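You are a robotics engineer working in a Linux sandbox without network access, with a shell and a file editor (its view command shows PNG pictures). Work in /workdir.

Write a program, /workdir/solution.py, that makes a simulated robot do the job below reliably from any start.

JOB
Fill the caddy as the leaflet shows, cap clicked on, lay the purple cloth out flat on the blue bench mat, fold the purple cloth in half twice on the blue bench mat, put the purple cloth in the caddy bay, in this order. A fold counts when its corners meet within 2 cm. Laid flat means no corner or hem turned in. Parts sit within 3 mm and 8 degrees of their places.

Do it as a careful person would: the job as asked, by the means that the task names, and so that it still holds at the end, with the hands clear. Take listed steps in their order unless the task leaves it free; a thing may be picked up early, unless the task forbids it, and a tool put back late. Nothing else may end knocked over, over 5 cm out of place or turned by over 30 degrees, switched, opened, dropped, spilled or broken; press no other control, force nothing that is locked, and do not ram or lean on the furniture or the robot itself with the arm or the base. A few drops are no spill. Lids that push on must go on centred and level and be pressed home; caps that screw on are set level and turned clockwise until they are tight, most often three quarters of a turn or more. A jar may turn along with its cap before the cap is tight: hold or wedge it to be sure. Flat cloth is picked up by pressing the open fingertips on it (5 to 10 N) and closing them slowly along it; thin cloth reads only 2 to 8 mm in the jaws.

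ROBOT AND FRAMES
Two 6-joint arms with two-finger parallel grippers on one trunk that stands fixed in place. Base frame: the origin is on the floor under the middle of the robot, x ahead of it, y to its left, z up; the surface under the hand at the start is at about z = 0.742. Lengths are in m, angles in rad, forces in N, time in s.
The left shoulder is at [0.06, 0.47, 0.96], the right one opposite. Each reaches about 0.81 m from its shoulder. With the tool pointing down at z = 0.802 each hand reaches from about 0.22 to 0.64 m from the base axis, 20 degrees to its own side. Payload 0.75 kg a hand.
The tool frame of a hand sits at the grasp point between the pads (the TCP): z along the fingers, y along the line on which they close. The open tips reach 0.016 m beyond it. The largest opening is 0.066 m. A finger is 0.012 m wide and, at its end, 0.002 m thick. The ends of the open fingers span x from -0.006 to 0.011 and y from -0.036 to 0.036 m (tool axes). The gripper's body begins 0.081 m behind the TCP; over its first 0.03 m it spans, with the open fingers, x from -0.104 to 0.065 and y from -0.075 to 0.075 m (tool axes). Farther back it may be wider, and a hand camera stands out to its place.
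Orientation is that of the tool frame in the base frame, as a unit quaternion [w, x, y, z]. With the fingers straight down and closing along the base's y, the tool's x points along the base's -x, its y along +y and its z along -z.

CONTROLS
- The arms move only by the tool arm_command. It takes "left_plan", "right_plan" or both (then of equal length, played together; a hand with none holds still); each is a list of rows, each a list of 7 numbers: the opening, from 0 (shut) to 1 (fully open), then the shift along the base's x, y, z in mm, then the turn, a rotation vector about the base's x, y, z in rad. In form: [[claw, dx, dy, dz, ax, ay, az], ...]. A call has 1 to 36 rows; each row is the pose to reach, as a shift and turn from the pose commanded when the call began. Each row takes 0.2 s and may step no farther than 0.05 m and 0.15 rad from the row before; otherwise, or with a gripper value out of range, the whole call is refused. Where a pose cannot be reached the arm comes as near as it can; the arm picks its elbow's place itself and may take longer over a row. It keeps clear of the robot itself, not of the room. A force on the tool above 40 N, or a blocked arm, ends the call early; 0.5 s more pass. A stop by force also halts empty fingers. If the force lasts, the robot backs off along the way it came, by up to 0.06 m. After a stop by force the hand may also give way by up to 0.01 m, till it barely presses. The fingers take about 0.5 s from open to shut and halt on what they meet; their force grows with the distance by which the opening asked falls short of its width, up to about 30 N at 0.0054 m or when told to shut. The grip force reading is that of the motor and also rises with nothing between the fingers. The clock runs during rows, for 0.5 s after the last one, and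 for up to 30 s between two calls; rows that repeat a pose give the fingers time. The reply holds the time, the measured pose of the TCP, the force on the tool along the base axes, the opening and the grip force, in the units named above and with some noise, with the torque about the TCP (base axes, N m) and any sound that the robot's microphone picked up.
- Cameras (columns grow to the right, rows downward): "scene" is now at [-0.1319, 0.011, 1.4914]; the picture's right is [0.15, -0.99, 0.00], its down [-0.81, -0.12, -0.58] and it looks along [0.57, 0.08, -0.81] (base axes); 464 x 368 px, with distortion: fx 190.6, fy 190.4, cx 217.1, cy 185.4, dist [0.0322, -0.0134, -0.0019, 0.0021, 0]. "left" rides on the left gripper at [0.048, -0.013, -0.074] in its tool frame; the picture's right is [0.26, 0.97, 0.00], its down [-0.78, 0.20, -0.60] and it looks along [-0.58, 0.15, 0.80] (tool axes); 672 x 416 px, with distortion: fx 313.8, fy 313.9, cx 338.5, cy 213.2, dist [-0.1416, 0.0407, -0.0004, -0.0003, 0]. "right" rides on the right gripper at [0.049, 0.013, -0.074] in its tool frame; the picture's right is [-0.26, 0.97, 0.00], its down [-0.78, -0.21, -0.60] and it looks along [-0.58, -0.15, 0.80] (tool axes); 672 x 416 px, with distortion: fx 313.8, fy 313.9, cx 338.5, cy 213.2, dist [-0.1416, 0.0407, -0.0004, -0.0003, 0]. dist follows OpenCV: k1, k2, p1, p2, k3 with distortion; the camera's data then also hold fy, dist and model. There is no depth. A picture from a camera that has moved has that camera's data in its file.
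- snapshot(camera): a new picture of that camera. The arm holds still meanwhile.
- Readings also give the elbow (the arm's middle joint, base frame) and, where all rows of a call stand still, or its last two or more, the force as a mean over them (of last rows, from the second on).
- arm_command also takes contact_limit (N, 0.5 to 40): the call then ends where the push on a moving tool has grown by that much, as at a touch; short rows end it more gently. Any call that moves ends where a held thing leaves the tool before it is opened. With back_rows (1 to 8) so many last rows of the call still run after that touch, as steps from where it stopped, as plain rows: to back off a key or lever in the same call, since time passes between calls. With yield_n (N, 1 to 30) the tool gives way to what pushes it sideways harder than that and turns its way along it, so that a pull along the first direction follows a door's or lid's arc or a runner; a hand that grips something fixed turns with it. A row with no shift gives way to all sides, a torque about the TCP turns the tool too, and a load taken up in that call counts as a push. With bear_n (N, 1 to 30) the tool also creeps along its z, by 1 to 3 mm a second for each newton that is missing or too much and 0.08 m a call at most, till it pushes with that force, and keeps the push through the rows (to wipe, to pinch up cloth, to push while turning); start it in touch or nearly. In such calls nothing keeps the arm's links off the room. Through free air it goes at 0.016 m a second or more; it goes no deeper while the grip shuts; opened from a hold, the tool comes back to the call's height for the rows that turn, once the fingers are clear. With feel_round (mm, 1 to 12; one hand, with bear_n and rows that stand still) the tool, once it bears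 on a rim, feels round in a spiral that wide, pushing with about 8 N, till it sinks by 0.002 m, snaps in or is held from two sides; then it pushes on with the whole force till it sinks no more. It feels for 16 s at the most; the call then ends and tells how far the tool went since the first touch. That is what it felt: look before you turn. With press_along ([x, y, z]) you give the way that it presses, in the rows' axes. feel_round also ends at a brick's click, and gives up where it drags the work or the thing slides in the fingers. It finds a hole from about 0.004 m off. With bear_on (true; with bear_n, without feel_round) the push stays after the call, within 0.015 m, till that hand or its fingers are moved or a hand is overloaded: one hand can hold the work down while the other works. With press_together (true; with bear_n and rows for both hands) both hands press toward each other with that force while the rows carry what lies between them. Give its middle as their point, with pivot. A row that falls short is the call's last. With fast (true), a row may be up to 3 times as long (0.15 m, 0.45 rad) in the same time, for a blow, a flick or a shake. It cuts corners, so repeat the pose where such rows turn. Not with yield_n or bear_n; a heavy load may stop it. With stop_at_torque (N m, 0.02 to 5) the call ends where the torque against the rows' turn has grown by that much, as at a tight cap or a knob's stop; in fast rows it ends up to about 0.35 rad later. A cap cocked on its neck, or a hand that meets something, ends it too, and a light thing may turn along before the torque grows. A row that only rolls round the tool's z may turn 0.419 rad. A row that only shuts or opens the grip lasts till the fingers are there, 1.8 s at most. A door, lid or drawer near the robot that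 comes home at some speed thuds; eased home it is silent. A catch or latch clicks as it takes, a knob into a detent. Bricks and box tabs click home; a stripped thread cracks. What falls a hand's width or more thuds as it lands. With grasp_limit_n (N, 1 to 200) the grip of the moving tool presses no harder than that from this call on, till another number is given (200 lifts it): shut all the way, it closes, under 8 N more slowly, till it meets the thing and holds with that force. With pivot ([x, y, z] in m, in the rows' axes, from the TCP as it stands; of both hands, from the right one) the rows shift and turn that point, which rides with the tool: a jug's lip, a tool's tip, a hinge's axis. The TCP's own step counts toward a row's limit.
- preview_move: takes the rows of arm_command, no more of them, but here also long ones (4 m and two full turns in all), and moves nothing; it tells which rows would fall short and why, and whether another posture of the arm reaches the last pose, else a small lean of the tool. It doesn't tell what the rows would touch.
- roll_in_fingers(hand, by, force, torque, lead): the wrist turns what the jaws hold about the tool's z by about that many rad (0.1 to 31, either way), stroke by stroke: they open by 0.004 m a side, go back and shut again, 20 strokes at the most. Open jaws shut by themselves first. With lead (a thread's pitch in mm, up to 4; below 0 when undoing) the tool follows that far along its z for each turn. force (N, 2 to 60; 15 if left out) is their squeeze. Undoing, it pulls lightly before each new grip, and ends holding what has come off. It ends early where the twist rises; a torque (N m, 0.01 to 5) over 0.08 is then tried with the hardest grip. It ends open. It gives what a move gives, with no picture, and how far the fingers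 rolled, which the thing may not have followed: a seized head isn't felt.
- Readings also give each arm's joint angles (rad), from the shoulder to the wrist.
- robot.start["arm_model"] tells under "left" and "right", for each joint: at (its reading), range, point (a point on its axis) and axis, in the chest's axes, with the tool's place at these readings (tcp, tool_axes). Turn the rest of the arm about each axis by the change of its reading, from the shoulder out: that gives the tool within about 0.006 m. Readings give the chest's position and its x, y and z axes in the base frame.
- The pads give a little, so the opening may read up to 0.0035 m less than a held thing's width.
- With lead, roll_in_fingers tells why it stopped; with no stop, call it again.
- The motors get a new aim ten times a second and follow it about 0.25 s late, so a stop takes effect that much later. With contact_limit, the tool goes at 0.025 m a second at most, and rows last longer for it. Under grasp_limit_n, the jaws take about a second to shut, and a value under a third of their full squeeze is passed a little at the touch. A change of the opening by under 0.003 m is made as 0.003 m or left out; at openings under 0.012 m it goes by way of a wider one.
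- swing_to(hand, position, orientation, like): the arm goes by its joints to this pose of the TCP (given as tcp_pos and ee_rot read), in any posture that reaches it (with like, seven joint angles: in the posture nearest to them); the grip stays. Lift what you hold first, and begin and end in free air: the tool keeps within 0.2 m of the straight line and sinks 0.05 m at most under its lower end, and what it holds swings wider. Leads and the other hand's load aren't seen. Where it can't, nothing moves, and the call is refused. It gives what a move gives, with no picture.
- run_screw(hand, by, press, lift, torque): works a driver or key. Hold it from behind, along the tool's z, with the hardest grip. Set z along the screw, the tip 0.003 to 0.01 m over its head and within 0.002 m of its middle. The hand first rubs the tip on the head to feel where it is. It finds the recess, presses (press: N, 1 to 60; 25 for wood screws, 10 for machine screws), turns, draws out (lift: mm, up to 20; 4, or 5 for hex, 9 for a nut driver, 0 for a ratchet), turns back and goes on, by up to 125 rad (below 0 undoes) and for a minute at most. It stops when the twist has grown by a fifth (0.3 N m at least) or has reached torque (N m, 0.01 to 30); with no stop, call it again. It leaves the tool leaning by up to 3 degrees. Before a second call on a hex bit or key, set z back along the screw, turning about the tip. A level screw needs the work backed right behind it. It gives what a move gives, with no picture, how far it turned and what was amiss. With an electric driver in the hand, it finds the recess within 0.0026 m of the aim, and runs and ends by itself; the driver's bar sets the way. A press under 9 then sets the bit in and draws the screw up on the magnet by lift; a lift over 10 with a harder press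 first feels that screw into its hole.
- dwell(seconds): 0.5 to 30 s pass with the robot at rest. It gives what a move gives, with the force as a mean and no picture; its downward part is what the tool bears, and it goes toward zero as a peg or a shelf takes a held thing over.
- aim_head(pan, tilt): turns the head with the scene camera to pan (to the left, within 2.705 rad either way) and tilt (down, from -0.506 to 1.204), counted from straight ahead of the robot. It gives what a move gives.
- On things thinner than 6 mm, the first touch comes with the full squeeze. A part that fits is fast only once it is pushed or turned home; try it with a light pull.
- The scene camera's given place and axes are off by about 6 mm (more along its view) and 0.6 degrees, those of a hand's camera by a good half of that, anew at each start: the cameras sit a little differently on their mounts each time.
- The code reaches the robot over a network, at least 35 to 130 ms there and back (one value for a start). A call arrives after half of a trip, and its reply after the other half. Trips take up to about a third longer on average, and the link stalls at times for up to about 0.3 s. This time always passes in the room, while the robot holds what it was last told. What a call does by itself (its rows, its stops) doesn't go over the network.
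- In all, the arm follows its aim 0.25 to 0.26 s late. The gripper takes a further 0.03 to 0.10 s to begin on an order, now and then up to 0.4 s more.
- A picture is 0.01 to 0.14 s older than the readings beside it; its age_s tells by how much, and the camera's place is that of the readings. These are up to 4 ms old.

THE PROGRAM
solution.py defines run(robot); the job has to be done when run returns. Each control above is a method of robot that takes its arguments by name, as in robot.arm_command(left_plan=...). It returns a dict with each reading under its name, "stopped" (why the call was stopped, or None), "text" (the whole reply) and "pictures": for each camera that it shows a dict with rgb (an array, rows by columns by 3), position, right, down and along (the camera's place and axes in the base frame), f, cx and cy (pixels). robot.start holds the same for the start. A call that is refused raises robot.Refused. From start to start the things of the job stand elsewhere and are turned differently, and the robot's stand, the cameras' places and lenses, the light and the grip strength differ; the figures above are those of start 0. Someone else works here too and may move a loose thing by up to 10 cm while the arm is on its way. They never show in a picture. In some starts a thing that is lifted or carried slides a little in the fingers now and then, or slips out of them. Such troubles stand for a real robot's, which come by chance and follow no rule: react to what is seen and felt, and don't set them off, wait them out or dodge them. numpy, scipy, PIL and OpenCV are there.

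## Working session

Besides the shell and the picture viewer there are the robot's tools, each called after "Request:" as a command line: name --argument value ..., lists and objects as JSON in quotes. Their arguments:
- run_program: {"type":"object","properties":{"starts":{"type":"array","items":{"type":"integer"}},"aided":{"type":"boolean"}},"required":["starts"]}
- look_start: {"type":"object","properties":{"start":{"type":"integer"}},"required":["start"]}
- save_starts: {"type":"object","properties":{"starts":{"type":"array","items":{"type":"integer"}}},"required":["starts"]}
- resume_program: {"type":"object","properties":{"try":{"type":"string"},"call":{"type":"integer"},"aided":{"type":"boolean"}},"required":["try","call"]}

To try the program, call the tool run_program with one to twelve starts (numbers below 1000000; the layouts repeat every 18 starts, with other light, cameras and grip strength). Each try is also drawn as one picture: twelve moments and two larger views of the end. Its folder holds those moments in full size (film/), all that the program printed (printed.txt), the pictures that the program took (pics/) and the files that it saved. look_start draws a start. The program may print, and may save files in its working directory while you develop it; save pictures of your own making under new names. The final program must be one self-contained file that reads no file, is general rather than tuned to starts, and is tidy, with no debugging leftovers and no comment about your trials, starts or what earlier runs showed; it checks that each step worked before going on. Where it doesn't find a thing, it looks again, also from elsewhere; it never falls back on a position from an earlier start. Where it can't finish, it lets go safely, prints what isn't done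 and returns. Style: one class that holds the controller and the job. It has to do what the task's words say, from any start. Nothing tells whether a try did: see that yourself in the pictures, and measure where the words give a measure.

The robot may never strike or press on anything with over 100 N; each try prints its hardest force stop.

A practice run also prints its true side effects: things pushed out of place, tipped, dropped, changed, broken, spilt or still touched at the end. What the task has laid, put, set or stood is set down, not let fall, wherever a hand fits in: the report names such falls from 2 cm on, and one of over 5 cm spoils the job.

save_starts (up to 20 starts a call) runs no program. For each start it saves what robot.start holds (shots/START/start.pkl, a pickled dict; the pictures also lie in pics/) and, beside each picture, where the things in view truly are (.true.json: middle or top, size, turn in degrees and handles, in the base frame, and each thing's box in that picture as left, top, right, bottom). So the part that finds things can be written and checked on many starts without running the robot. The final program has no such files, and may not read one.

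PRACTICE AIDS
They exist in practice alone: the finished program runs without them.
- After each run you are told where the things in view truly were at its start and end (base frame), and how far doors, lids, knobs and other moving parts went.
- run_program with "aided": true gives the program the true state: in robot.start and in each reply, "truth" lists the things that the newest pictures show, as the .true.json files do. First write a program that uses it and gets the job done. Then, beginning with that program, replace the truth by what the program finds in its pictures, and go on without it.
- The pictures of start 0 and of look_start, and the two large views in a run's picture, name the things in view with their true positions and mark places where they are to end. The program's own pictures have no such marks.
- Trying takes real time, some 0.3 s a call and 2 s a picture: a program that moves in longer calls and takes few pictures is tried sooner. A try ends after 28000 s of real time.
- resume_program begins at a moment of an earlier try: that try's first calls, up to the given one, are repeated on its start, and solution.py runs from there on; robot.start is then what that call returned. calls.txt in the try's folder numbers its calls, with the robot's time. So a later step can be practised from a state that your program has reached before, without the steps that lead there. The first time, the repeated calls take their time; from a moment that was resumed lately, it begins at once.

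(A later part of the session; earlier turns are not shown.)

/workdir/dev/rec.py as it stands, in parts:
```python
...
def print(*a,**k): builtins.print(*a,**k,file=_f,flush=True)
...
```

Request:
run_program --starts '[538,539,540,541,542,543,544,545,546,547,548,549]'

```text
start 538: the program ran to its end; ended at 627 s after 267 calls; force stops 0; side effects: none; picture: runs/139_start538/film.png
truly, at the start (base frame, m): screen cleaner bottle middle [0.549, -0.109, 0.791], turned -117.0 degrees; swab tube middle [0.661, -0.3, 0.784], turned -77.0 degrees; dust brush middle [0.616, -0.318, 0.793], turned -96.0 degrees; spray cap middle [0.627, -0.242, 0.756], turned -105.0 degrees; purple cloth middle [0.49, 0.391, 0.756], its own corners [[0.51, 0.469, 0.746], [0.453, 0.399, 0.741], [0.454, 0.267, 0.747], [0.608, 0.421, 0.741]], 28% lying open; blue bench mat top [0.555, -0.1, 0.742], turned -90.0 degrees; caddy bay top [0.401, -0.285, 0.746], turned -90.0 degrees; back cover middle [0.485, -0.705, 0.748], turned -95.0 degrees; phone frame middle [0.485, -0.805, 0.745], turned -86.0 degrees; leaflet middle [0.744, 0.037, 0.875], turned -103.0 degrees; main board middle [0.63, -0.705, 0.756], turned -90.0 degrees
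truly, at the end (base frame, m): screen cleaner bottle middle [0.538, -0.234, 0.795], turned -128.0 degrees; swab tube middle [0.536, -0.294, 0.788], turned -45.0 degrees; dust brush middle [0.533, -0.354, 0.797], turned -114.0 degrees; spray cap middle [0.538, -0.234, 0.834], turned -110.0 degrees; purple cloth middle [0.384, -0.307, 0.758], its own corners [[0.434, -0.225, 0.748], [0.388, -0.288, 0.749], [0.424, -0.209, 0.752], [0.413, -0.212, 0.749]], 23% lying open; blue bench mat top [0.555, -0.1, 0.742], turned -90.0 degrees; caddy bay top [0.402, -0.288, 0.746], turned -93.0 degrees; red scrap tray middle [0.48, 0.62, 0.754], turned -90.0 degrees; cleaning caddy middle [0.436, -0.29, 0.757], turned -93.0 degrees; back cover middle [0.485, -0.705, 0.748], turned -95.0 degrees; slim battery middle [0.63, -0.615, 0.756], turned -90.0 degrees; phone frame middle [0.485, -0.805, 0.745], turned -86.0 degrees

start 539: the program ran to its end; ended at 952 s after 380 calls; force stops 1, the hardest at 40 N; side effects: none; picture: runs/139_start539/film.png
truly, at the start (base frame, m): screen cleaner bottle middle [0.605, -0.136, 0.791], turned 180.0 degrees; swab tube middle [0.603, -0.365, 0.784], turned 58.0 degrees; dust brush middle [0.673, -0.45, 0.793], turned -91.0 degrees; spray cap middle [0.607, -0.42, 0.756], turned 139.0 degrees; purple cloth middle [0.393, 0.303, 0.76], its own corners [[0.432, 0.366, 0.745], [0.355, 0.314, 0.741], [0.329, 0.196, 0.746], [0.509, 0.316, 0.741]], 27% lying open; blue bench mat top [0.505, -0.2, 0.742], turned -90.0 degrees; caddy bay top [0.351, -0.385, 0.746], turned -90.0 degrees; cleaning caddy middle [0.385, -0.385, 0.757], turned -90.0 degrees
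truly, at the end (base frame, m): screen cleaner bottle middle [0.477, -0.327, 0.795], turned 141.0 degrees; swab tube middle [0.477, -0.388, 0.788], turned 88.0 degrees; dust brush middle [0.478, -0.447, 0.797], turned -61.0 degrees; spray cap middle [0.477, -0.327, 0.834], turned 110.0 degrees; purple cloth middle [0.419, -0.028, 0.745], its own corners [[0.514, -0.175, 0.743], [0.544, 0.107, 0.743], [0.273, 0.118, 0.743], [0.276, -0.175, 0.749]], 91% lying open; blue bench mat top [0.505, -0.2, 0.742], turned -90.0 degrees; caddy bay top [0.343, -0.387, 0.746], turned -90.0 degrees; red scrap tray middle [0.43, 0.52, 0.754], turned -90.0 degrees; cleaning caddy middle [0.377, -0.387, 0.757], turned -90.0 degrees; grey bumper middle [0.363, 0.745, 0.771], turned -90.0 degrees; phone bezel middle [0.43, 0.745, 0.77], turned -90.0 degrees; cracked display middle [0.43, 0.745, 0.768], turned -90.0 degrees; rugged phone body middle [0.43, 0.745, 0.763], turned -90.0 degrees; orange bumper middle [0.496, 0.745, 0.771], turned -90.0 degrees; back cover middle [0.435, -0.805, 0.748], turned -95.0 degrees; slim battery middle [0.58, -0.715, 0.756], turned -90.0 degrees
Trying again: the cloth is not neatly folded
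Not done: laying flat, folding and stowing the cloth (the cloth does not lie flat on the mat)

start 540: the program ran to its end; ended at 956 s after 372 calls; force stops 0; side effects: none; picture: runs/139_start540/film.png
truly, at the start (base frame, m): screen cleaner bottle middle [0.642, -0.187, 0.791], turned -162.0 degrees; swab tube middle [0.524, -0.137, 0.784], turned 7.0 degrees; dust brush middle [0.622, -0.36, 0.793], turned -84.0 degrees; spray cap middle [0.526, -0.056, 0.756], turned 154.0 degrees; purple cloth middle [0.463, 0.302, 0.757], its own corners [[0.501, 0.352, 0.741], [0.418, 0.321, 0.741], [0.394, 0.194, 0.751], [0.58, 0.312, 0.741]], 27% lying open; blue bench mat top [0.555, -0.1, 0.742], turned -90.0 degrees; caddy bay top [0.401, -0.285, 0.746], turned -90.0 degrees; cleaning caddy middle [0.435, -0.285, 0.757], turned -90.0 degrees
truly, at the end (base frame, m): screen cleaner bottle middle [0.533, -0.226, 0.795], turned -149.0 degrees; swab tube middle [0.534, -0.286, 0.788], turned 20.0 degrees; dust brush middle [0.534, -0.346, 0.797], turned -65.0 degrees; spray cap middle [0.533, -0.226, 0.834], turned 145.0 degrees; purple cloth middle [0.433, -0.003, 0.746], its own corners [[0.283, 0.145, 0.743], [0.309, -0.139, 0.764], [0.577, -0.147, 0.745], [0.578, 0.137, 0.743]], 91% lying open; blue bench mat top [0.555, -0.1, 0.742], turned -90.0 degrees; caddy bay top [0.399, -0.286, 0.746], turned -90.0 degrees; red scrap tray middle [0.48, 0.62, 0.754], turned -90.0 degrees; cleaning caddy middle [0.433, -0.286, 0.757], turned -90.0 degrees; back cover middle [0.485, -0.705, 0.748], turned -95.0 degrees; slim battery middle [0.63, -0.615, 0.756], turned -90.0 degrees
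Not done: laying flat, folding and stowing the cloth (the cloth does not lie flat on the mat)

start 541: the program ran to its end; ended at 743 s after 290 calls; force stops 0; side effects: none; picture: runs/139_start541/film.png
truly, at the start (base frame, m): screen cleaner bottle middle [0.648, -0.327, 0.791], turned -80.0 degrees; swab tube middle [0.531, -0.343, 0.784], turned -100.0 degrees; dust brush middle [0.499, -0.453, 0.793], turned -108.0 degrees; spray cap middle [0.611, -0.434, 0.756], turned 99.0 degrees; purple cloth middle [0.441, 0.315, 0.755], its own corners [[0.45, 0.382, 0.748], [0.411, 0.316, 0.741], [0.44, 0.197, 0.741], [0.53, 0.372, 0.741]], 24% lying open; blue bench mat top [0.455, -0.15, 0.742], turned -90.0 degrees; caddy bay top [0.301, -0.335, 0.746], turned -90.0 degrees; cleaning caddy middle [0.335, -0.335, 0.757], turned -90.0 degrees; leaflet middle [0.69, -0.021, 0.875], turned -98.0 degrees; slim battery middle [0.53, -0.665, 0.756], turned -90.0 degrees
truly, at the end (base frame, m): screen cleaner bottle middle [0.429, -0.278, 0.795], turned -39.0 degrees; swab tube middle [0.429, -0.337, 0.788], turned -67.0 degrees; dust brush middle [0.429, -0.398, 0.797], turned -114.0 degrees; spray cap middle [0.429, -0.278, 0.834], turned 132.0 degrees; purple cloth middle [0.283, -0.349, 0.755], its own corners [[0.316, -0.258, 0.748], [0.329, -0.257, 0.751], [0.326, -0.26, 0.754], [0.31, -0.258, 0.747]], 24% lying open; blue bench mat top [0.455, -0.15, 0.742], turned -90.0 degrees; caddy bay top [0.295, -0.337, 0.746], turned -90.0 degrees; red scrap tray middle [0.38, 0.57, 0.754], turned -90.0 degrees; cleaning caddy middle [0.329, -0.337, 0.757], turned -90.0 degrees; back cover middle [0.385, -0.755, 0.748], turned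 -95.0 degrees; slim battery middle [0.53, -0.665, 0.756], turned -90.0 degrees; grey bumper middle [0.314, 0.795, 0.771], turned -90.0 degrees; phone bezel middle [0.38, 0.795, 0.77], turned -90.0 degrees; cracked display middle [0.38, 0.795, 0.768], turned -90.0 degrees; rugged phone body middle [0.38, 0.795, 0.763], turned -90.0 degrees; orange bumper middle [0.446, 0.795, 0.771], turned -90.0 degrees

start 542: the program ran to its end; ended at 587 s after 248 calls; force stops 0; side effects: none; picture: runs/139_start542/film.png
truly, at the start (base frame, m): screen cleaner bottle middle [0.666, -0.368, 0.791], turned 75.0 degrees; swab tube middle [0.611, -0.436, 0.784], turned -158.0 degrees; dust brush middle [0.513, -0.465, 0.793], turned -114.0 degrees; spray cap middle [0.558, -0.4, 0.756], turned -14.0 degrees; purple cloth middle [0.383, 0.35, 0.755], its own corners [[0.433, 0.406, 0.746], [0.349, 0.379, 0.741], [0.28, 0.267, 0.741], [0.486, 0.322, 0.741]], 26% lying open; blue bench mat top [0.455, -0.15, 0.742], turned -90.0 degrees; caddy bay top [0.301, -0.335, 0.746], turned -90.0 degrees; cleaning caddy middle [0.335, -0.335, 0.757], turned -90.0 degrees; leaflet middle [0.657, -0.084, 0.875], turned -105.0 degrees
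truly, at the end (base frame, m): screen cleaner bottle middle [0.431, -0.279, 0.795], turned 41.0 degrees; swab tube middle [0.432, -0.338, 0.788], turned -100.0 degrees; dust brush middle [0.432, -0.399, 0.797], turned -75.0 degrees; spray cap middle [0.431, -0.279, 0.834], turned 81.0 degrees; purple cloth middle [0.296, -0.351, 0.757], its own corners [[0.342, -0.272, 0.747], [0.362, -0.267, 0.75], [0.356, -0.262, 0.749], [0.336, -0.273, 0.747]], 23% lying open; blue bench mat top [0.455, -0.15, 0.742], turned -90.0 degrees; caddy bay top [0.297, -0.338, 0.746], turned -90.0 degrees; red scrap tray middle [0.38, 0.57, 0.754], turned -90.0 degrees; cleaning caddy middle [0.331, -0.338, 0.757], turned -90.0 degrees; back cover middle [0.385, -0.755, 0.748], turned -95.0 degrees; slim battery middle [0.53, -0.665, 0.756], turned -90.0 degrees; grey bumper middle [0.314, 0.795, 0.771], turned -90.0 degrees; phone bezel middle [0.38, 0.795, 0.77], turned -90.0 degrees; cracked display middle [0.38, 0.795, 0.768], turned -90.0 degrees; rugged phone body middle [0.38, 0.795, 0.763], turned -90.0 degrees; main board middle [0.53, -0.755, 0.756], turned -90.0 degrees

start 543: the program ran to its end; ended at 572 s after 246 calls; force stops 0; side effects: none; picture: runs/139_start543/film.png
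truly, at the start (base frame, m): screen cleaner bottle middle [0.497, -0.221, 0.791], turned -124.0 degrees; swab tube middle [0.463, -0.109, 0.784], turned 174.0 degrees; dust brush middle [0.633, -0.418, 0.793], turned -111.0 degrees; spray cap middle [0.602, -0.463, 0.756], turned 102.0 degrees; purple cloth middle [0.394, 0.218, 0.756], its own corners [[0.4, 0.283, 0.741], [0.35, 0.211, 0.741], [0.391, 0.088, 0.75], [0.49, 0.283, 0.741]], 27% lying open; blue bench mat top [0.505, -0.2, 0.742], turned -90.0 degrees; caddy bay top [0.351, -0.385, 0.746], turned -90.0 degrees; cleaning caddy middle [0.385, -0.385, 0.757], turned -90.0 degrees; leaflet middle [0.741, -0.175, 0.875], turned -93.0 degrees
truly, at the end (base frame, m): screen cleaner bottle middle [0.482, -0.326, 0.795], turned -135.0 degrees; swab tube middle [0.481, -0.388, 0.788], turned 173.0 degrees; dust brush middle [0.481, -0.447, 0.797], turned -105.0 degrees; spray cap middle [0.482, -0.326, 0.834], turned 122.0 degrees; purple cloth middle [0.335, -0.398, 0.755], its own corners [[0.364, -0.304, 0.749], [0.364, -0.302, 0.753], [0.367, -0.306, 0.757], [0.364, -0.306, 0.747]], 23% lying open; blue bench mat top [0.505, -0.2, 0.742], turned -90.0 degrees; caddy bay top [0.347, -0.386, 0.746], turned -90.0 degrees; red scrap tray middle [0.43, 0.52, 0.754], turned -90.0 degrees; cleaning caddy middle [0.381, -0.386, 0.757], turned -90.0 degrees; grey bumper middle [0.364, 0.745, 0.771], turned -90.0 degrees; phone bezel middle [0.43, 0.745, 0.77], turned -90.0 degrees; cracked display middle [0.43, 0.745, 0.768], turned -90.0 degrees; rugged phone body middle [0.43, 0.745, 0.763], turned -90.0 degrees; orange bumper middle [0.496, 0.745, 0.771], turned -90.0 degrees; back cover middle [0.435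, -0.805, 0.748], turned -95.0 degrees; slim battery middle [0.58, -0.715, 0.756], turned -90.0 degrees

start 544: the program ran to its end; ended at 663 s after 272 calls; force stops 0; side effects: none; picture: runs/139_start544/film.png
truly, at the start (base frame, m): screen cleaner bottle middle [0.631, -0.42, 0.791], turned -35.0 degrees; swab tube middle [0.455, -0.118, 0.784], turned 104.0 degrees; dust brush middle [0.559, -0.341, 0.793], turned -82.0 degrees; spray cap middle [0.516, -0.353, 0.756], turned -91.0 degrees; purple cloth middle [0.394, 0.265, 0.756], its own corners [[0.419, 0.337, 0.75], [0.363, 0.265, 0.741], [0.354, 0.151, 0.743], [0.487, 0.291, 0.741]], 23% lying open; blue bench mat top [0.455, -0.15, 0.742], turned -90.0 degrees; caddy bay top [0.301, -0.335, 0.746], turned -90.0 degrees; cleaning caddy middle [0.335, -0.335, 0.757], turned -90.0 degrees; leaflet middle [0.646, -0.018, 0.875], turned -89.0 degrees
truly, at the end (base frame, m): screen cleaner bottle middle [0.43, -0.279, 0.795], turned -13.0 degrees; swab tube middle [0.431, -0.34, 0.788], turned 111.0 degrees; dust brush middle [0.429, -0.399, 0.797], turned -57.0 degrees; spray cap middle [0.43, -0.279, 0.834], turned -79.0 degrees; purple cloth middle [0.292, -0.344, 0.752], its own corners [[0.311, -0.254, 0.748], [0.337, -0.246, 0.752], [0.327, -0.245, 0.752], [0.312, -0.256, 0.747]], 26% lying open; blue bench mat top [0.455, -0.15, 0.742], turned -90.0 degrees; caddy bay top [0.296, -0.338, 0.746], turned -91.0 degrees; red scrap tray middle [0.38, 0.57, 0.754], turned -90.0 degrees; cleaning caddy middle [0.33, -0.339, 0.757], turned -91.0 degrees; back cover middle [0.385, -0.755, 0.748], turned -95.0 degrees; slim battery middle [0.53, -0.665, 0.756],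 turned -90.0 degrees; grey bumper middle [0.314, 0.795, 0.771], turned -90.0 degrees; phone bezel middle [0.38, 0.795, 0.77], turned -90.0 degrees; cracked display middle [0.38, 0.795, 0.768], turned -90.0 degrees; rugged phone body middle [0.38, 0.795, 0.763], turned -90.0 degrees; main board middle [0.53, -0.755, 0.756], turned -90.0 degrees

start 545: the program ran to its end; ended at 1032 s after 418 calls; force stops 0; side effects: cc cloth on the floor; picture: runs/139_start545/film.png
truly, at the start (base frame, m): screen cleaner bottle middle [0.647, -0.424, 0.791], turned -117.0 degrees; swab tube middle [0.618, -0.549, 0.784], turned -84.0 degrees; dust brush middle [0.651, -0.476, 0.793], turned -113.0 degrees; spray cap middle [0.559, -0.263, 0.756], turned 166.0 degrees; purple cloth middle [0.451, 0.186, 0.754], its own corners [[0.46, 0.247, 0.744], [0.408, 0.181, 0.741], [0.442, 0.055, 0.743], [0.541, 0.257, 0.741]], 29% lying open; blue bench mat top [0.555, -0.25, 0.742], turned -90.0 degrees; caddy bay top [0.401, -0.435, 0.746], turned -90.0 degrees; back cover middle [0.485, -0.855, 0.748], turned -95.0 degrees; phone frame middle [0.485, -0.955, 0.745], turned -86.0 degrees
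truly, at the end (base frame, m): screen cleaner bottle middle [0.53, -0.377, 0.795], turned -55.0 degrees; swab tube middle [0.529, -0.437, 0.788], turned -29.0 degrees; dust brush middle [0.529, -0.497, 0.797], turned -116.0 degrees; spray cap middle [0.53, -0.377, 0.834], turned 155.0 degrees; purple cloth middle [0.208, 0.042, 0.051], its own corners [[0.23, 0.171, 0.001], [0.187, -0.025, 0.047], [0.229, 0.008, 0.029], [0.128, 0.132, 0.047]], 26% lying open; blue bench mat top [0.555, -0.25, 0.742], turned -90.0 degrees; caddy bay top [0.396, -0.436, 0.746], turned -90.0 degrees; red scrap tray middle [0.48, 0.47, 0.754], turned -90.0 degrees; cleaning caddy middle [0.43, -0.436, 0.757], turned -90.0 degrees; grey bumper middle [0.414, 0.695, 0.771], turned -90.0 degrees; phone bezel middle [0.48, 0.695, 0.77], turned -90.0 degrees; cracked display middle [0.48, 0.695, 0.768], turned -90.0 degrees; rugged phone body middle [0.48, 0.695, 0.763], turned -90.0 degrees; orange bumper middle [0.546, 0.695, 0.771], turned -90.0 degrees
Trying again: the cloth was not carried all the way
Trying again: the cloth is nowhere to be seen
Trying again: the cloth is nowhere to be seen
Trying again: the cloth is nowhere to be seen
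Trying again: the cloth is nowhere to be seen
Trying again: the cloth is nowhere to be seen
Trying again: the cloth is nowhere to be seen
Trying again: the cloth is nowhere to be seen
Trying again: the cloth is nowhere to be seen
Trying again: the cloth is nowhere to be seen
Trying again: the cloth is nowhere to be seen
Trying again: the cloth is nowhere to be seen
Trying again: the cloth is nowhere to be seen
Trying again: the cloth is nowhere to be seen
Trying again: the cloth is nowhere to be seen
Trying again: the cloth is nowhere to be seen
Trying again: the cloth is nowhere to be seen
Trying again: the cloth is nowhere to be seen
Trying again: the cloth is nowhere to be seen
Trying again: the cloth is nowhere to be seen
Trying again: the cloth is nowhere to be seen
Trying again: the cloth is nowhere to be seen
Trying again: the cloth is nowhere to be seen
Not done: laying flat, folding and stowing the cloth (the cloth does not lie flat on the mat)

start 546: the program ran to its end; ended at 594 s after 244 calls; force stops 0; side effects: none; picture: runs/139_start546/film.png
truly, at the start (base frame, m): screen cleaner bottle middle [0.472, -0.297, 0.791], turned 28.0 degrees; swab tube middle [0.611, -0.378, 0.784], turned 118.0 degrees; dust brush middle [0.638, -0.473, 0.793], turned -91.0 degrees; spray cap middle [0.565, -0.447, 0.756], turned -152.0 degrees; purple cloth middle [0.426, 0.267, 0.757], its own corners [[0.435, 0.346, 0.747], [0.392, 0.273, 0.741], [0.416, 0.135, 0.741], [0.525, 0.319, 0.741]], 27% lying open; blue bench mat top [0.455, -0.25, 0.742], turned -90.0 degrees; caddy bay top [0.301, -0.435, 0.746], turned -90.0 degrees; cleaning caddy middle [0.335, -0.435, 0.757], turned -90.0 degrees; leaflet middle [0.649, -0.087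, 0.875], turned -100.0 degrees
truly, at the end (base frame, m): screen cleaner bottle middle [0.431, -0.378, 0.795], turned 34.0 degrees; swab tube middle [0.43, -0.437, 0.788], turned 156.0 degrees; dust brush middle [0.43, -0.499, 0.797], turned -81.0 degrees; spray cap middle [0.431, -0.378, 0.834], turned -151.0 degrees; purple cloth middle [0.288, -0.442, 0.752], its own corners [[0.316, -0.354, 0.748], [0.322, -0.34, 0.764], [0.312, -0.34, 0.76], [0.318, -0.359, 0.747]], 27% lying open; blue bench mat top [0.455, -0.25, 0.742], turned -90.0 degrees; caddy bay top [0.296, -0.436, 0.746], turned -91.0 degrees; cleaning caddy middle [0.33, -0.437, 0.757], turned -91.0 degrees; red scrap tray middle [0.38, 0.47, 0.754], turned -90.0 degrees; grey bumper middle [0.314, 0.695, 0.771], turned -90.0 degrees; phone bezel middle [0.38, 0.695, 0.77], turned -90.0 degrees; cracked display middle [0.38, 0.695, 0.768], turned -90.0 degrees; rugged phone body middle [0.38, 0.695, 0.763], turned -90.0 degrees; orange bumper middle [0.446, 0.695, 0.771], turned -90.0 degrees; slim battery middle [0.53, -0.765, 0.756], turned -90.0 degrees

start 547: the program ran to its end; ended at 718 s after 293 calls; force stops 0; side effects: none; picture: runs/139_start547/film.png
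truly, at the start (base frame, m): screen cleaner bottle middle [0.524, -0.116, 0.791], turned -113.0 degrees; swab tube middle [0.557, -0.457, 0.784], turned -145.0 degrees; dust brush middle [0.55, -0.333, 0.793], turned -67.0 degrees; spray cap middle [0.564, -0.403, 0.756], turned 70.0 degrees; purple cloth middle [0.367, 0.273, 0.756], its own corners [[0.397, 0.337, 0.743], [0.324, 0.292, 0.741], [0.297, 0.167, 0.747], [0.485, 0.293, 0.741]], 29% lying open; blue bench mat top [0.455, -0.15, 0.742], turned -90.0 degrees; caddy bay top [0.301, -0.335, 0.746], turned -90.0 degrees; cleaning caddy middle [0.335, -0.335, 0.757], turned -90.0 degrees; leaflet middle [0.688, -0.062, 0.875], turned -93.0 degrees
truly, at the end (base frame, m): screen cleaner bottle middle [0.434, -0.274, 0.795], turned -124.0 degrees; swab tube middle [0.432, -0.334, 0.788], turned -98.0 degrees; dust brush middle [0.433, -0.394, 0.797], turned -85.0 degrees; spray cap middle [0.434, -0.274, 0.834], turned -140.0 degrees; purple cloth middle [0.3, -0.347, 0.757], its own corners [[0.343, -0.26, 0.748], [0.365, -0.266, 0.76], [0.35, -0.258, 0.758], [0.344, -0.267, 0.747]], 24% lying open; blue bench mat top [0.455, -0.15, 0.742], turned -90.0 degrees; caddy bay top [0.298, -0.334, 0.746], turned -91.0 degrees; red scrap tray middle [0.38, 0.57, 0.754], turned -90.0 degrees; cleaning caddy middle [0.332, -0.334, 0.757], turned -91.0 degrees; back cover middle [0.385, -0.755, 0.748], turned -95.0 degrees; slim battery middle [0.53, -0.665, 0.756], turned -90.0 degrees; grey bumper middle [0.314, 0.795, 0.771], turned -90.0 degrees; phone bezel middle [0.38, 0.795, 0.77], turned -90.0 degrees; cracked display middle [0.38, 0.795, 0.768], turned -90.0 degrees; rugged phone body middle [0.38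, 0.795, 0.763], turned -90.0 degrees; main board middle [0.53, -0.755, 0.756], turned -90.0 degrees

start 548: the program ran to its end; ended at 584 s after 243 calls; force stops 0; side effects: none; picture: runs/139_start548/film.png
truly, at the start (base frame, m): screen cleaner bottle middle [0.514, -0.4, 0.791], turned 173.0 degrees; swab tube middle [0.541, -0.299, 0.784], turned -7.0 degrees; dust brush middle [0.579, -0.499, 0.793], turned -111.0 degrees; spray cap middle [0.544, -0.203, 0.756], turned -149.0 degrees; purple cloth middle [0.407, 0.27, 0.757], its own corners [[0.433, 0.34, 0.744], [0.38, 0.269, 0.741], [0.334, 0.165, 0.741], [0.518, 0.299, 0.741]], 29% lying open; blue bench mat top [0.455, -0.2, 0.742], turned -90.0 degrees; caddy bay top [0.301, -0.385, 0.746], turned -90.0 degrees; cleaning caddy middle [0.335, -0.385, 0.757], turned -90.0 degrees; leaflet middle [0.678, -0.149, 0.875], turned -90.0 degrees
truly, at the end (base frame, m): screen cleaner bottle middle [0.432, -0.324, 0.795], turned -175.0 degrees; swab tube middle [0.431, -0.386, 0.788], turned 14.0 degrees; dust brush middle [0.432, -0.445, 0.797], turned -118.0 degrees; spray cap middle [0.432, -0.324, 0.834], turned -141.0 degrees; purple cloth middle [0.294, -0.392, 0.756], its own corners [[0.331, -0.306, 0.75], [0.343, -0.3, 0.759], [0.334, -0.301, 0.755], [0.33, -0.306, 0.748]], 24% lying open; blue bench mat top [0.455, -0.2, 0.742], turned -90.0 degrees; caddy bay top [0.297, -0.385, 0.746], turned -90.0 degrees; red scrap tray middle [0.38, 0.52, 0.754], turned -90.0 degrees; cleaning caddy middle [0.331, -0.385, 0.757], turned -90.0 degrees; grey bumper middle [0.314, 0.745, 0.771], turned -90.0 degrees; phone bezel middle [0.38, 0.745, 0.77], turned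 -90.0 degrees; cracked display middle [0.38, 0.745, 0.768], turned -90.0 degrees; rugged phone body middle [0.38, 0.745, 0.763], turned -90.0 degrees; orange bumper middle [0.446, 0.745, 0.771], turned -90.0 degrees; slim battery middle [0.53, -0.715, 0.756], turned -90.0 degrees; back cover middle [0.385, -0.805, 0.748], turned -95.0 degrees

start 549: the program ran to its end; ended at 712 s after 295 calls; force stops 0; side effects: none; picture: runs/139_start549/film.png
truly, at the start (base frame, m): screen cleaner bottle middle [0.522, -0.335, 0.791], turned -36.0 degrees; swab tube middle [0.415, -0.062, 0.784], turned 108.0 degrees; dust brush middle [0.638, -0.372, 0.793], turned -108.0 degrees; spray cap middle [0.471, -0.143, 0.756], turned 44.0 degrees; purple cloth middle [0.377, 0.302, 0.758], its own corners [[0.41, 0.368, 0.745], [0.345, 0.301, 0.741], [0.339, 0.184, 0.743], [0.489, 0.315, 0.741]], 26% lying open; blue bench mat top [0.455, -0.15, 0.742], turned -90.0 degrees; caddy bay top [0.301, -0.335, 0.746], turned -90.0 degrees; cleaning caddy middle [0.335, -0.335, 0.757], turned -90.0 degrees; leaflet middle [0.72, -0.133, 0.875], turned -91.0 degrees
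truly, at the end (base frame, m): screen cleaner bottle middle [0.433, -0.279, 0.795], turned -26.0 degrees; swab tube middle [0.433, -0.34, 0.788], turned 108.0 degrees; dust brush middle [0.433, -0.399, 0.797], turned -103.0 degrees; spray cap middle [0.433, -0.279, 0.834], turned 34.0 degrees; purple cloth middle [0.289, -0.348, 0.753], its own corners [[0.319, -0.263, 0.747], [0.343, -0.253, 0.747], [0.328, -0.251, 0.747], [0.311, -0.26, 0.747]], 26% lying open; blue bench mat top [0.455, -0.15, 0.742], turned -90.0 degrees; caddy bay top [0.298, -0.339, 0.746], turned -90.0 degrees; red scrap tray middle [0.38, 0.57, 0.754], turned -90.0 degrees; cleaning caddy middle [0.332, -0.339, 0.757], turned -90.0 degrees; back cover middle [0.385, -0.755, 0.748], turned -95.0 degrees; slim battery middle [0.53, -0.665, 0.756], turned -90.0 degrees; grey bumper middle [0.313, 0.795, 0.771], turned -90.0 degrees; phone bezel middle [0.38, 0.795, 0.77], turned -90.0 degrees; cracked display middle [0.38, 0.795, 0.768], turned -90.0 degrees; rugged phone body middle [0.38, 0.795, 0.763], turned -90.0 degrees; main board middle [0.53, -0.755, 0.756], turned -90.0 degrees
```

```bash
cd /workdir; python3 - <<'E'
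import numpy as np, itertools
C={538:[[0.434,-0.225,0.748],[0.388,-0.288,0.749],[0.424,-0.209,0.752],[0.413,-0.212,0.749]],
541:[[0.316,-0.258,0.748],[0.329,-0.257,0.751],[0.326,-0.26,0.754],[0.31,-0.258,0.747]],
542:[[0.342,-0.272,0.747],[0.362,-0.267,0.75],[0.356,-0.262,0.749],[0.336,-0.273,0.747]],
543:[[0.364,-0.304,0.749],[0.364,-0.302,0.753],[0.367,-0.306,0.757],[0.364,-0.306,0.747]],
544:[[0.311,-0.254,0.748],[0.337,-0.246,0.752],[0.327,-0.245,0.752],[0.312,-0.256,0.747]],
546:[[0.316,-0.354,0.748],[0.322,-0.34,0.764],[0.312,-0.34,0.76],[0.318,-0.359,0.747]],
547:[[0.343,-0.26,0.748],[0.365,-0.266,0.76],[0.35,-0.258,0.758],[0.344,-0.267,0.747]],
548:[[0.331,-0.306,0.75],[0.343,-0.3,0.759],[0.334,-0.301,0.755],[0.33,-0.306,0.748]],
549:[[0.319,-0.263,0.747],[0.343,-0.253,0.747],[0.328,-0.251,0.747],[0.311,-0.26,0.747]]}
for s,c in C.items():
    c=np.array(c)*1000; print(s, round(max(np.linalg.norm(a-b) for a,b in itertools.combinations(c,2)),1), ((c[1]+c[2]-c[0]-c[3])/2).round())
E
cmp solution.py old/cleanD.py && echo same; python3 dev/seq.py runs/139_start545 200 420 all
```

```text
538 86.9 [-18. -30.   2.]
541 19.4 [14. -0.  5.]
542 26.9 [20.  8.  2.]
543 10.4 [2. 1. 7.]
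544 27.5 [20. 10.  4.]
546 25.8 [ 0. 16. 14.]
547 25.8 [14.  2. 12.]
548 18.1 [8. 6. 8.]
549 32.8 [20. 10.  0.]
same
```

View /workdir/runs/139_start545/film.png

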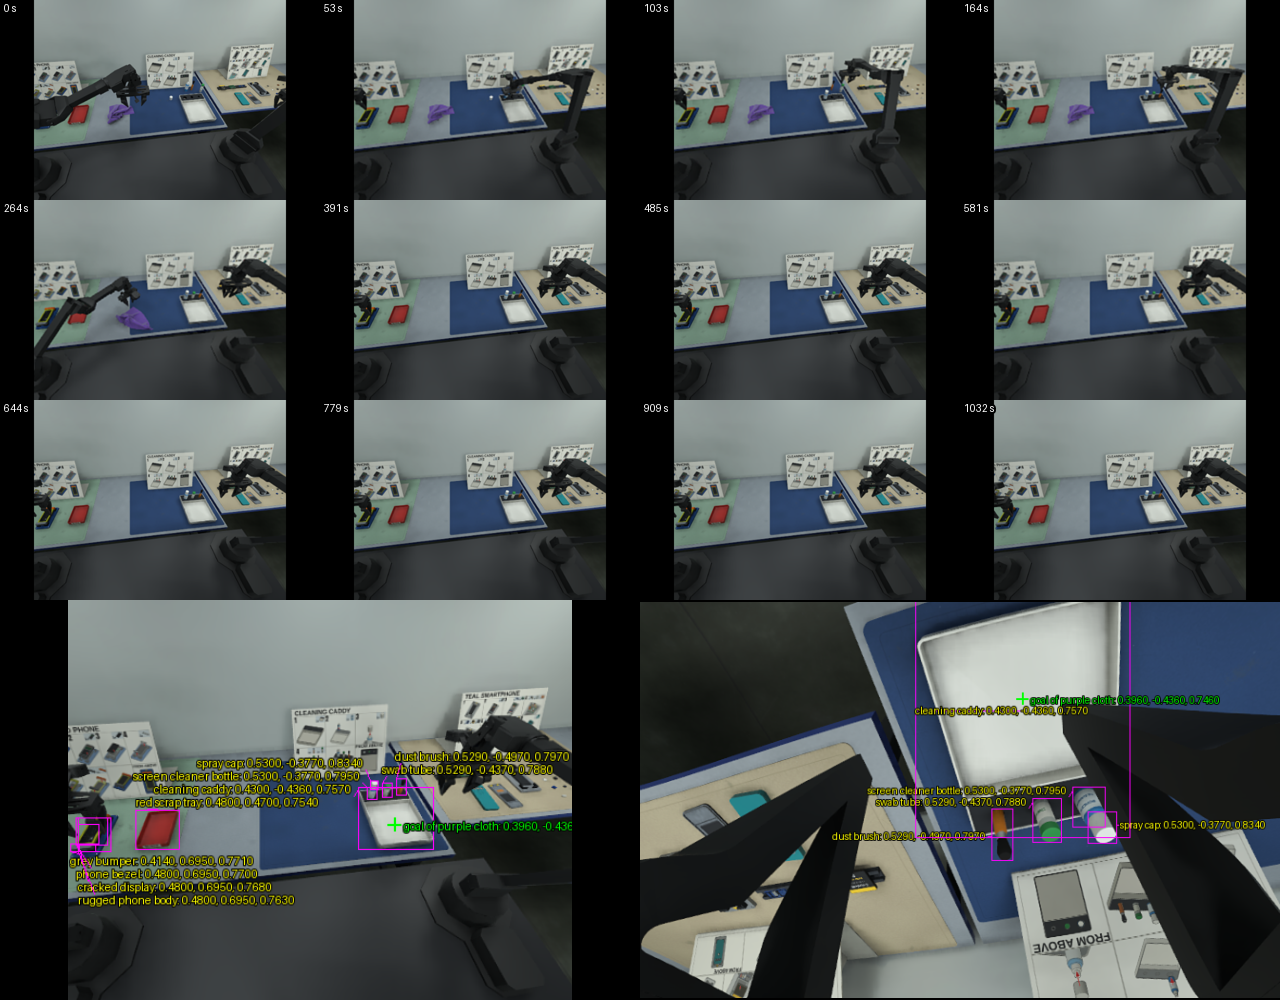

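```bash
cd /workdir; cp old/cleanC.py solution.py && python3 -m py_compile solution.py && cmp solution.py old/cleanC.py && echo restored
```

```text
restored
```

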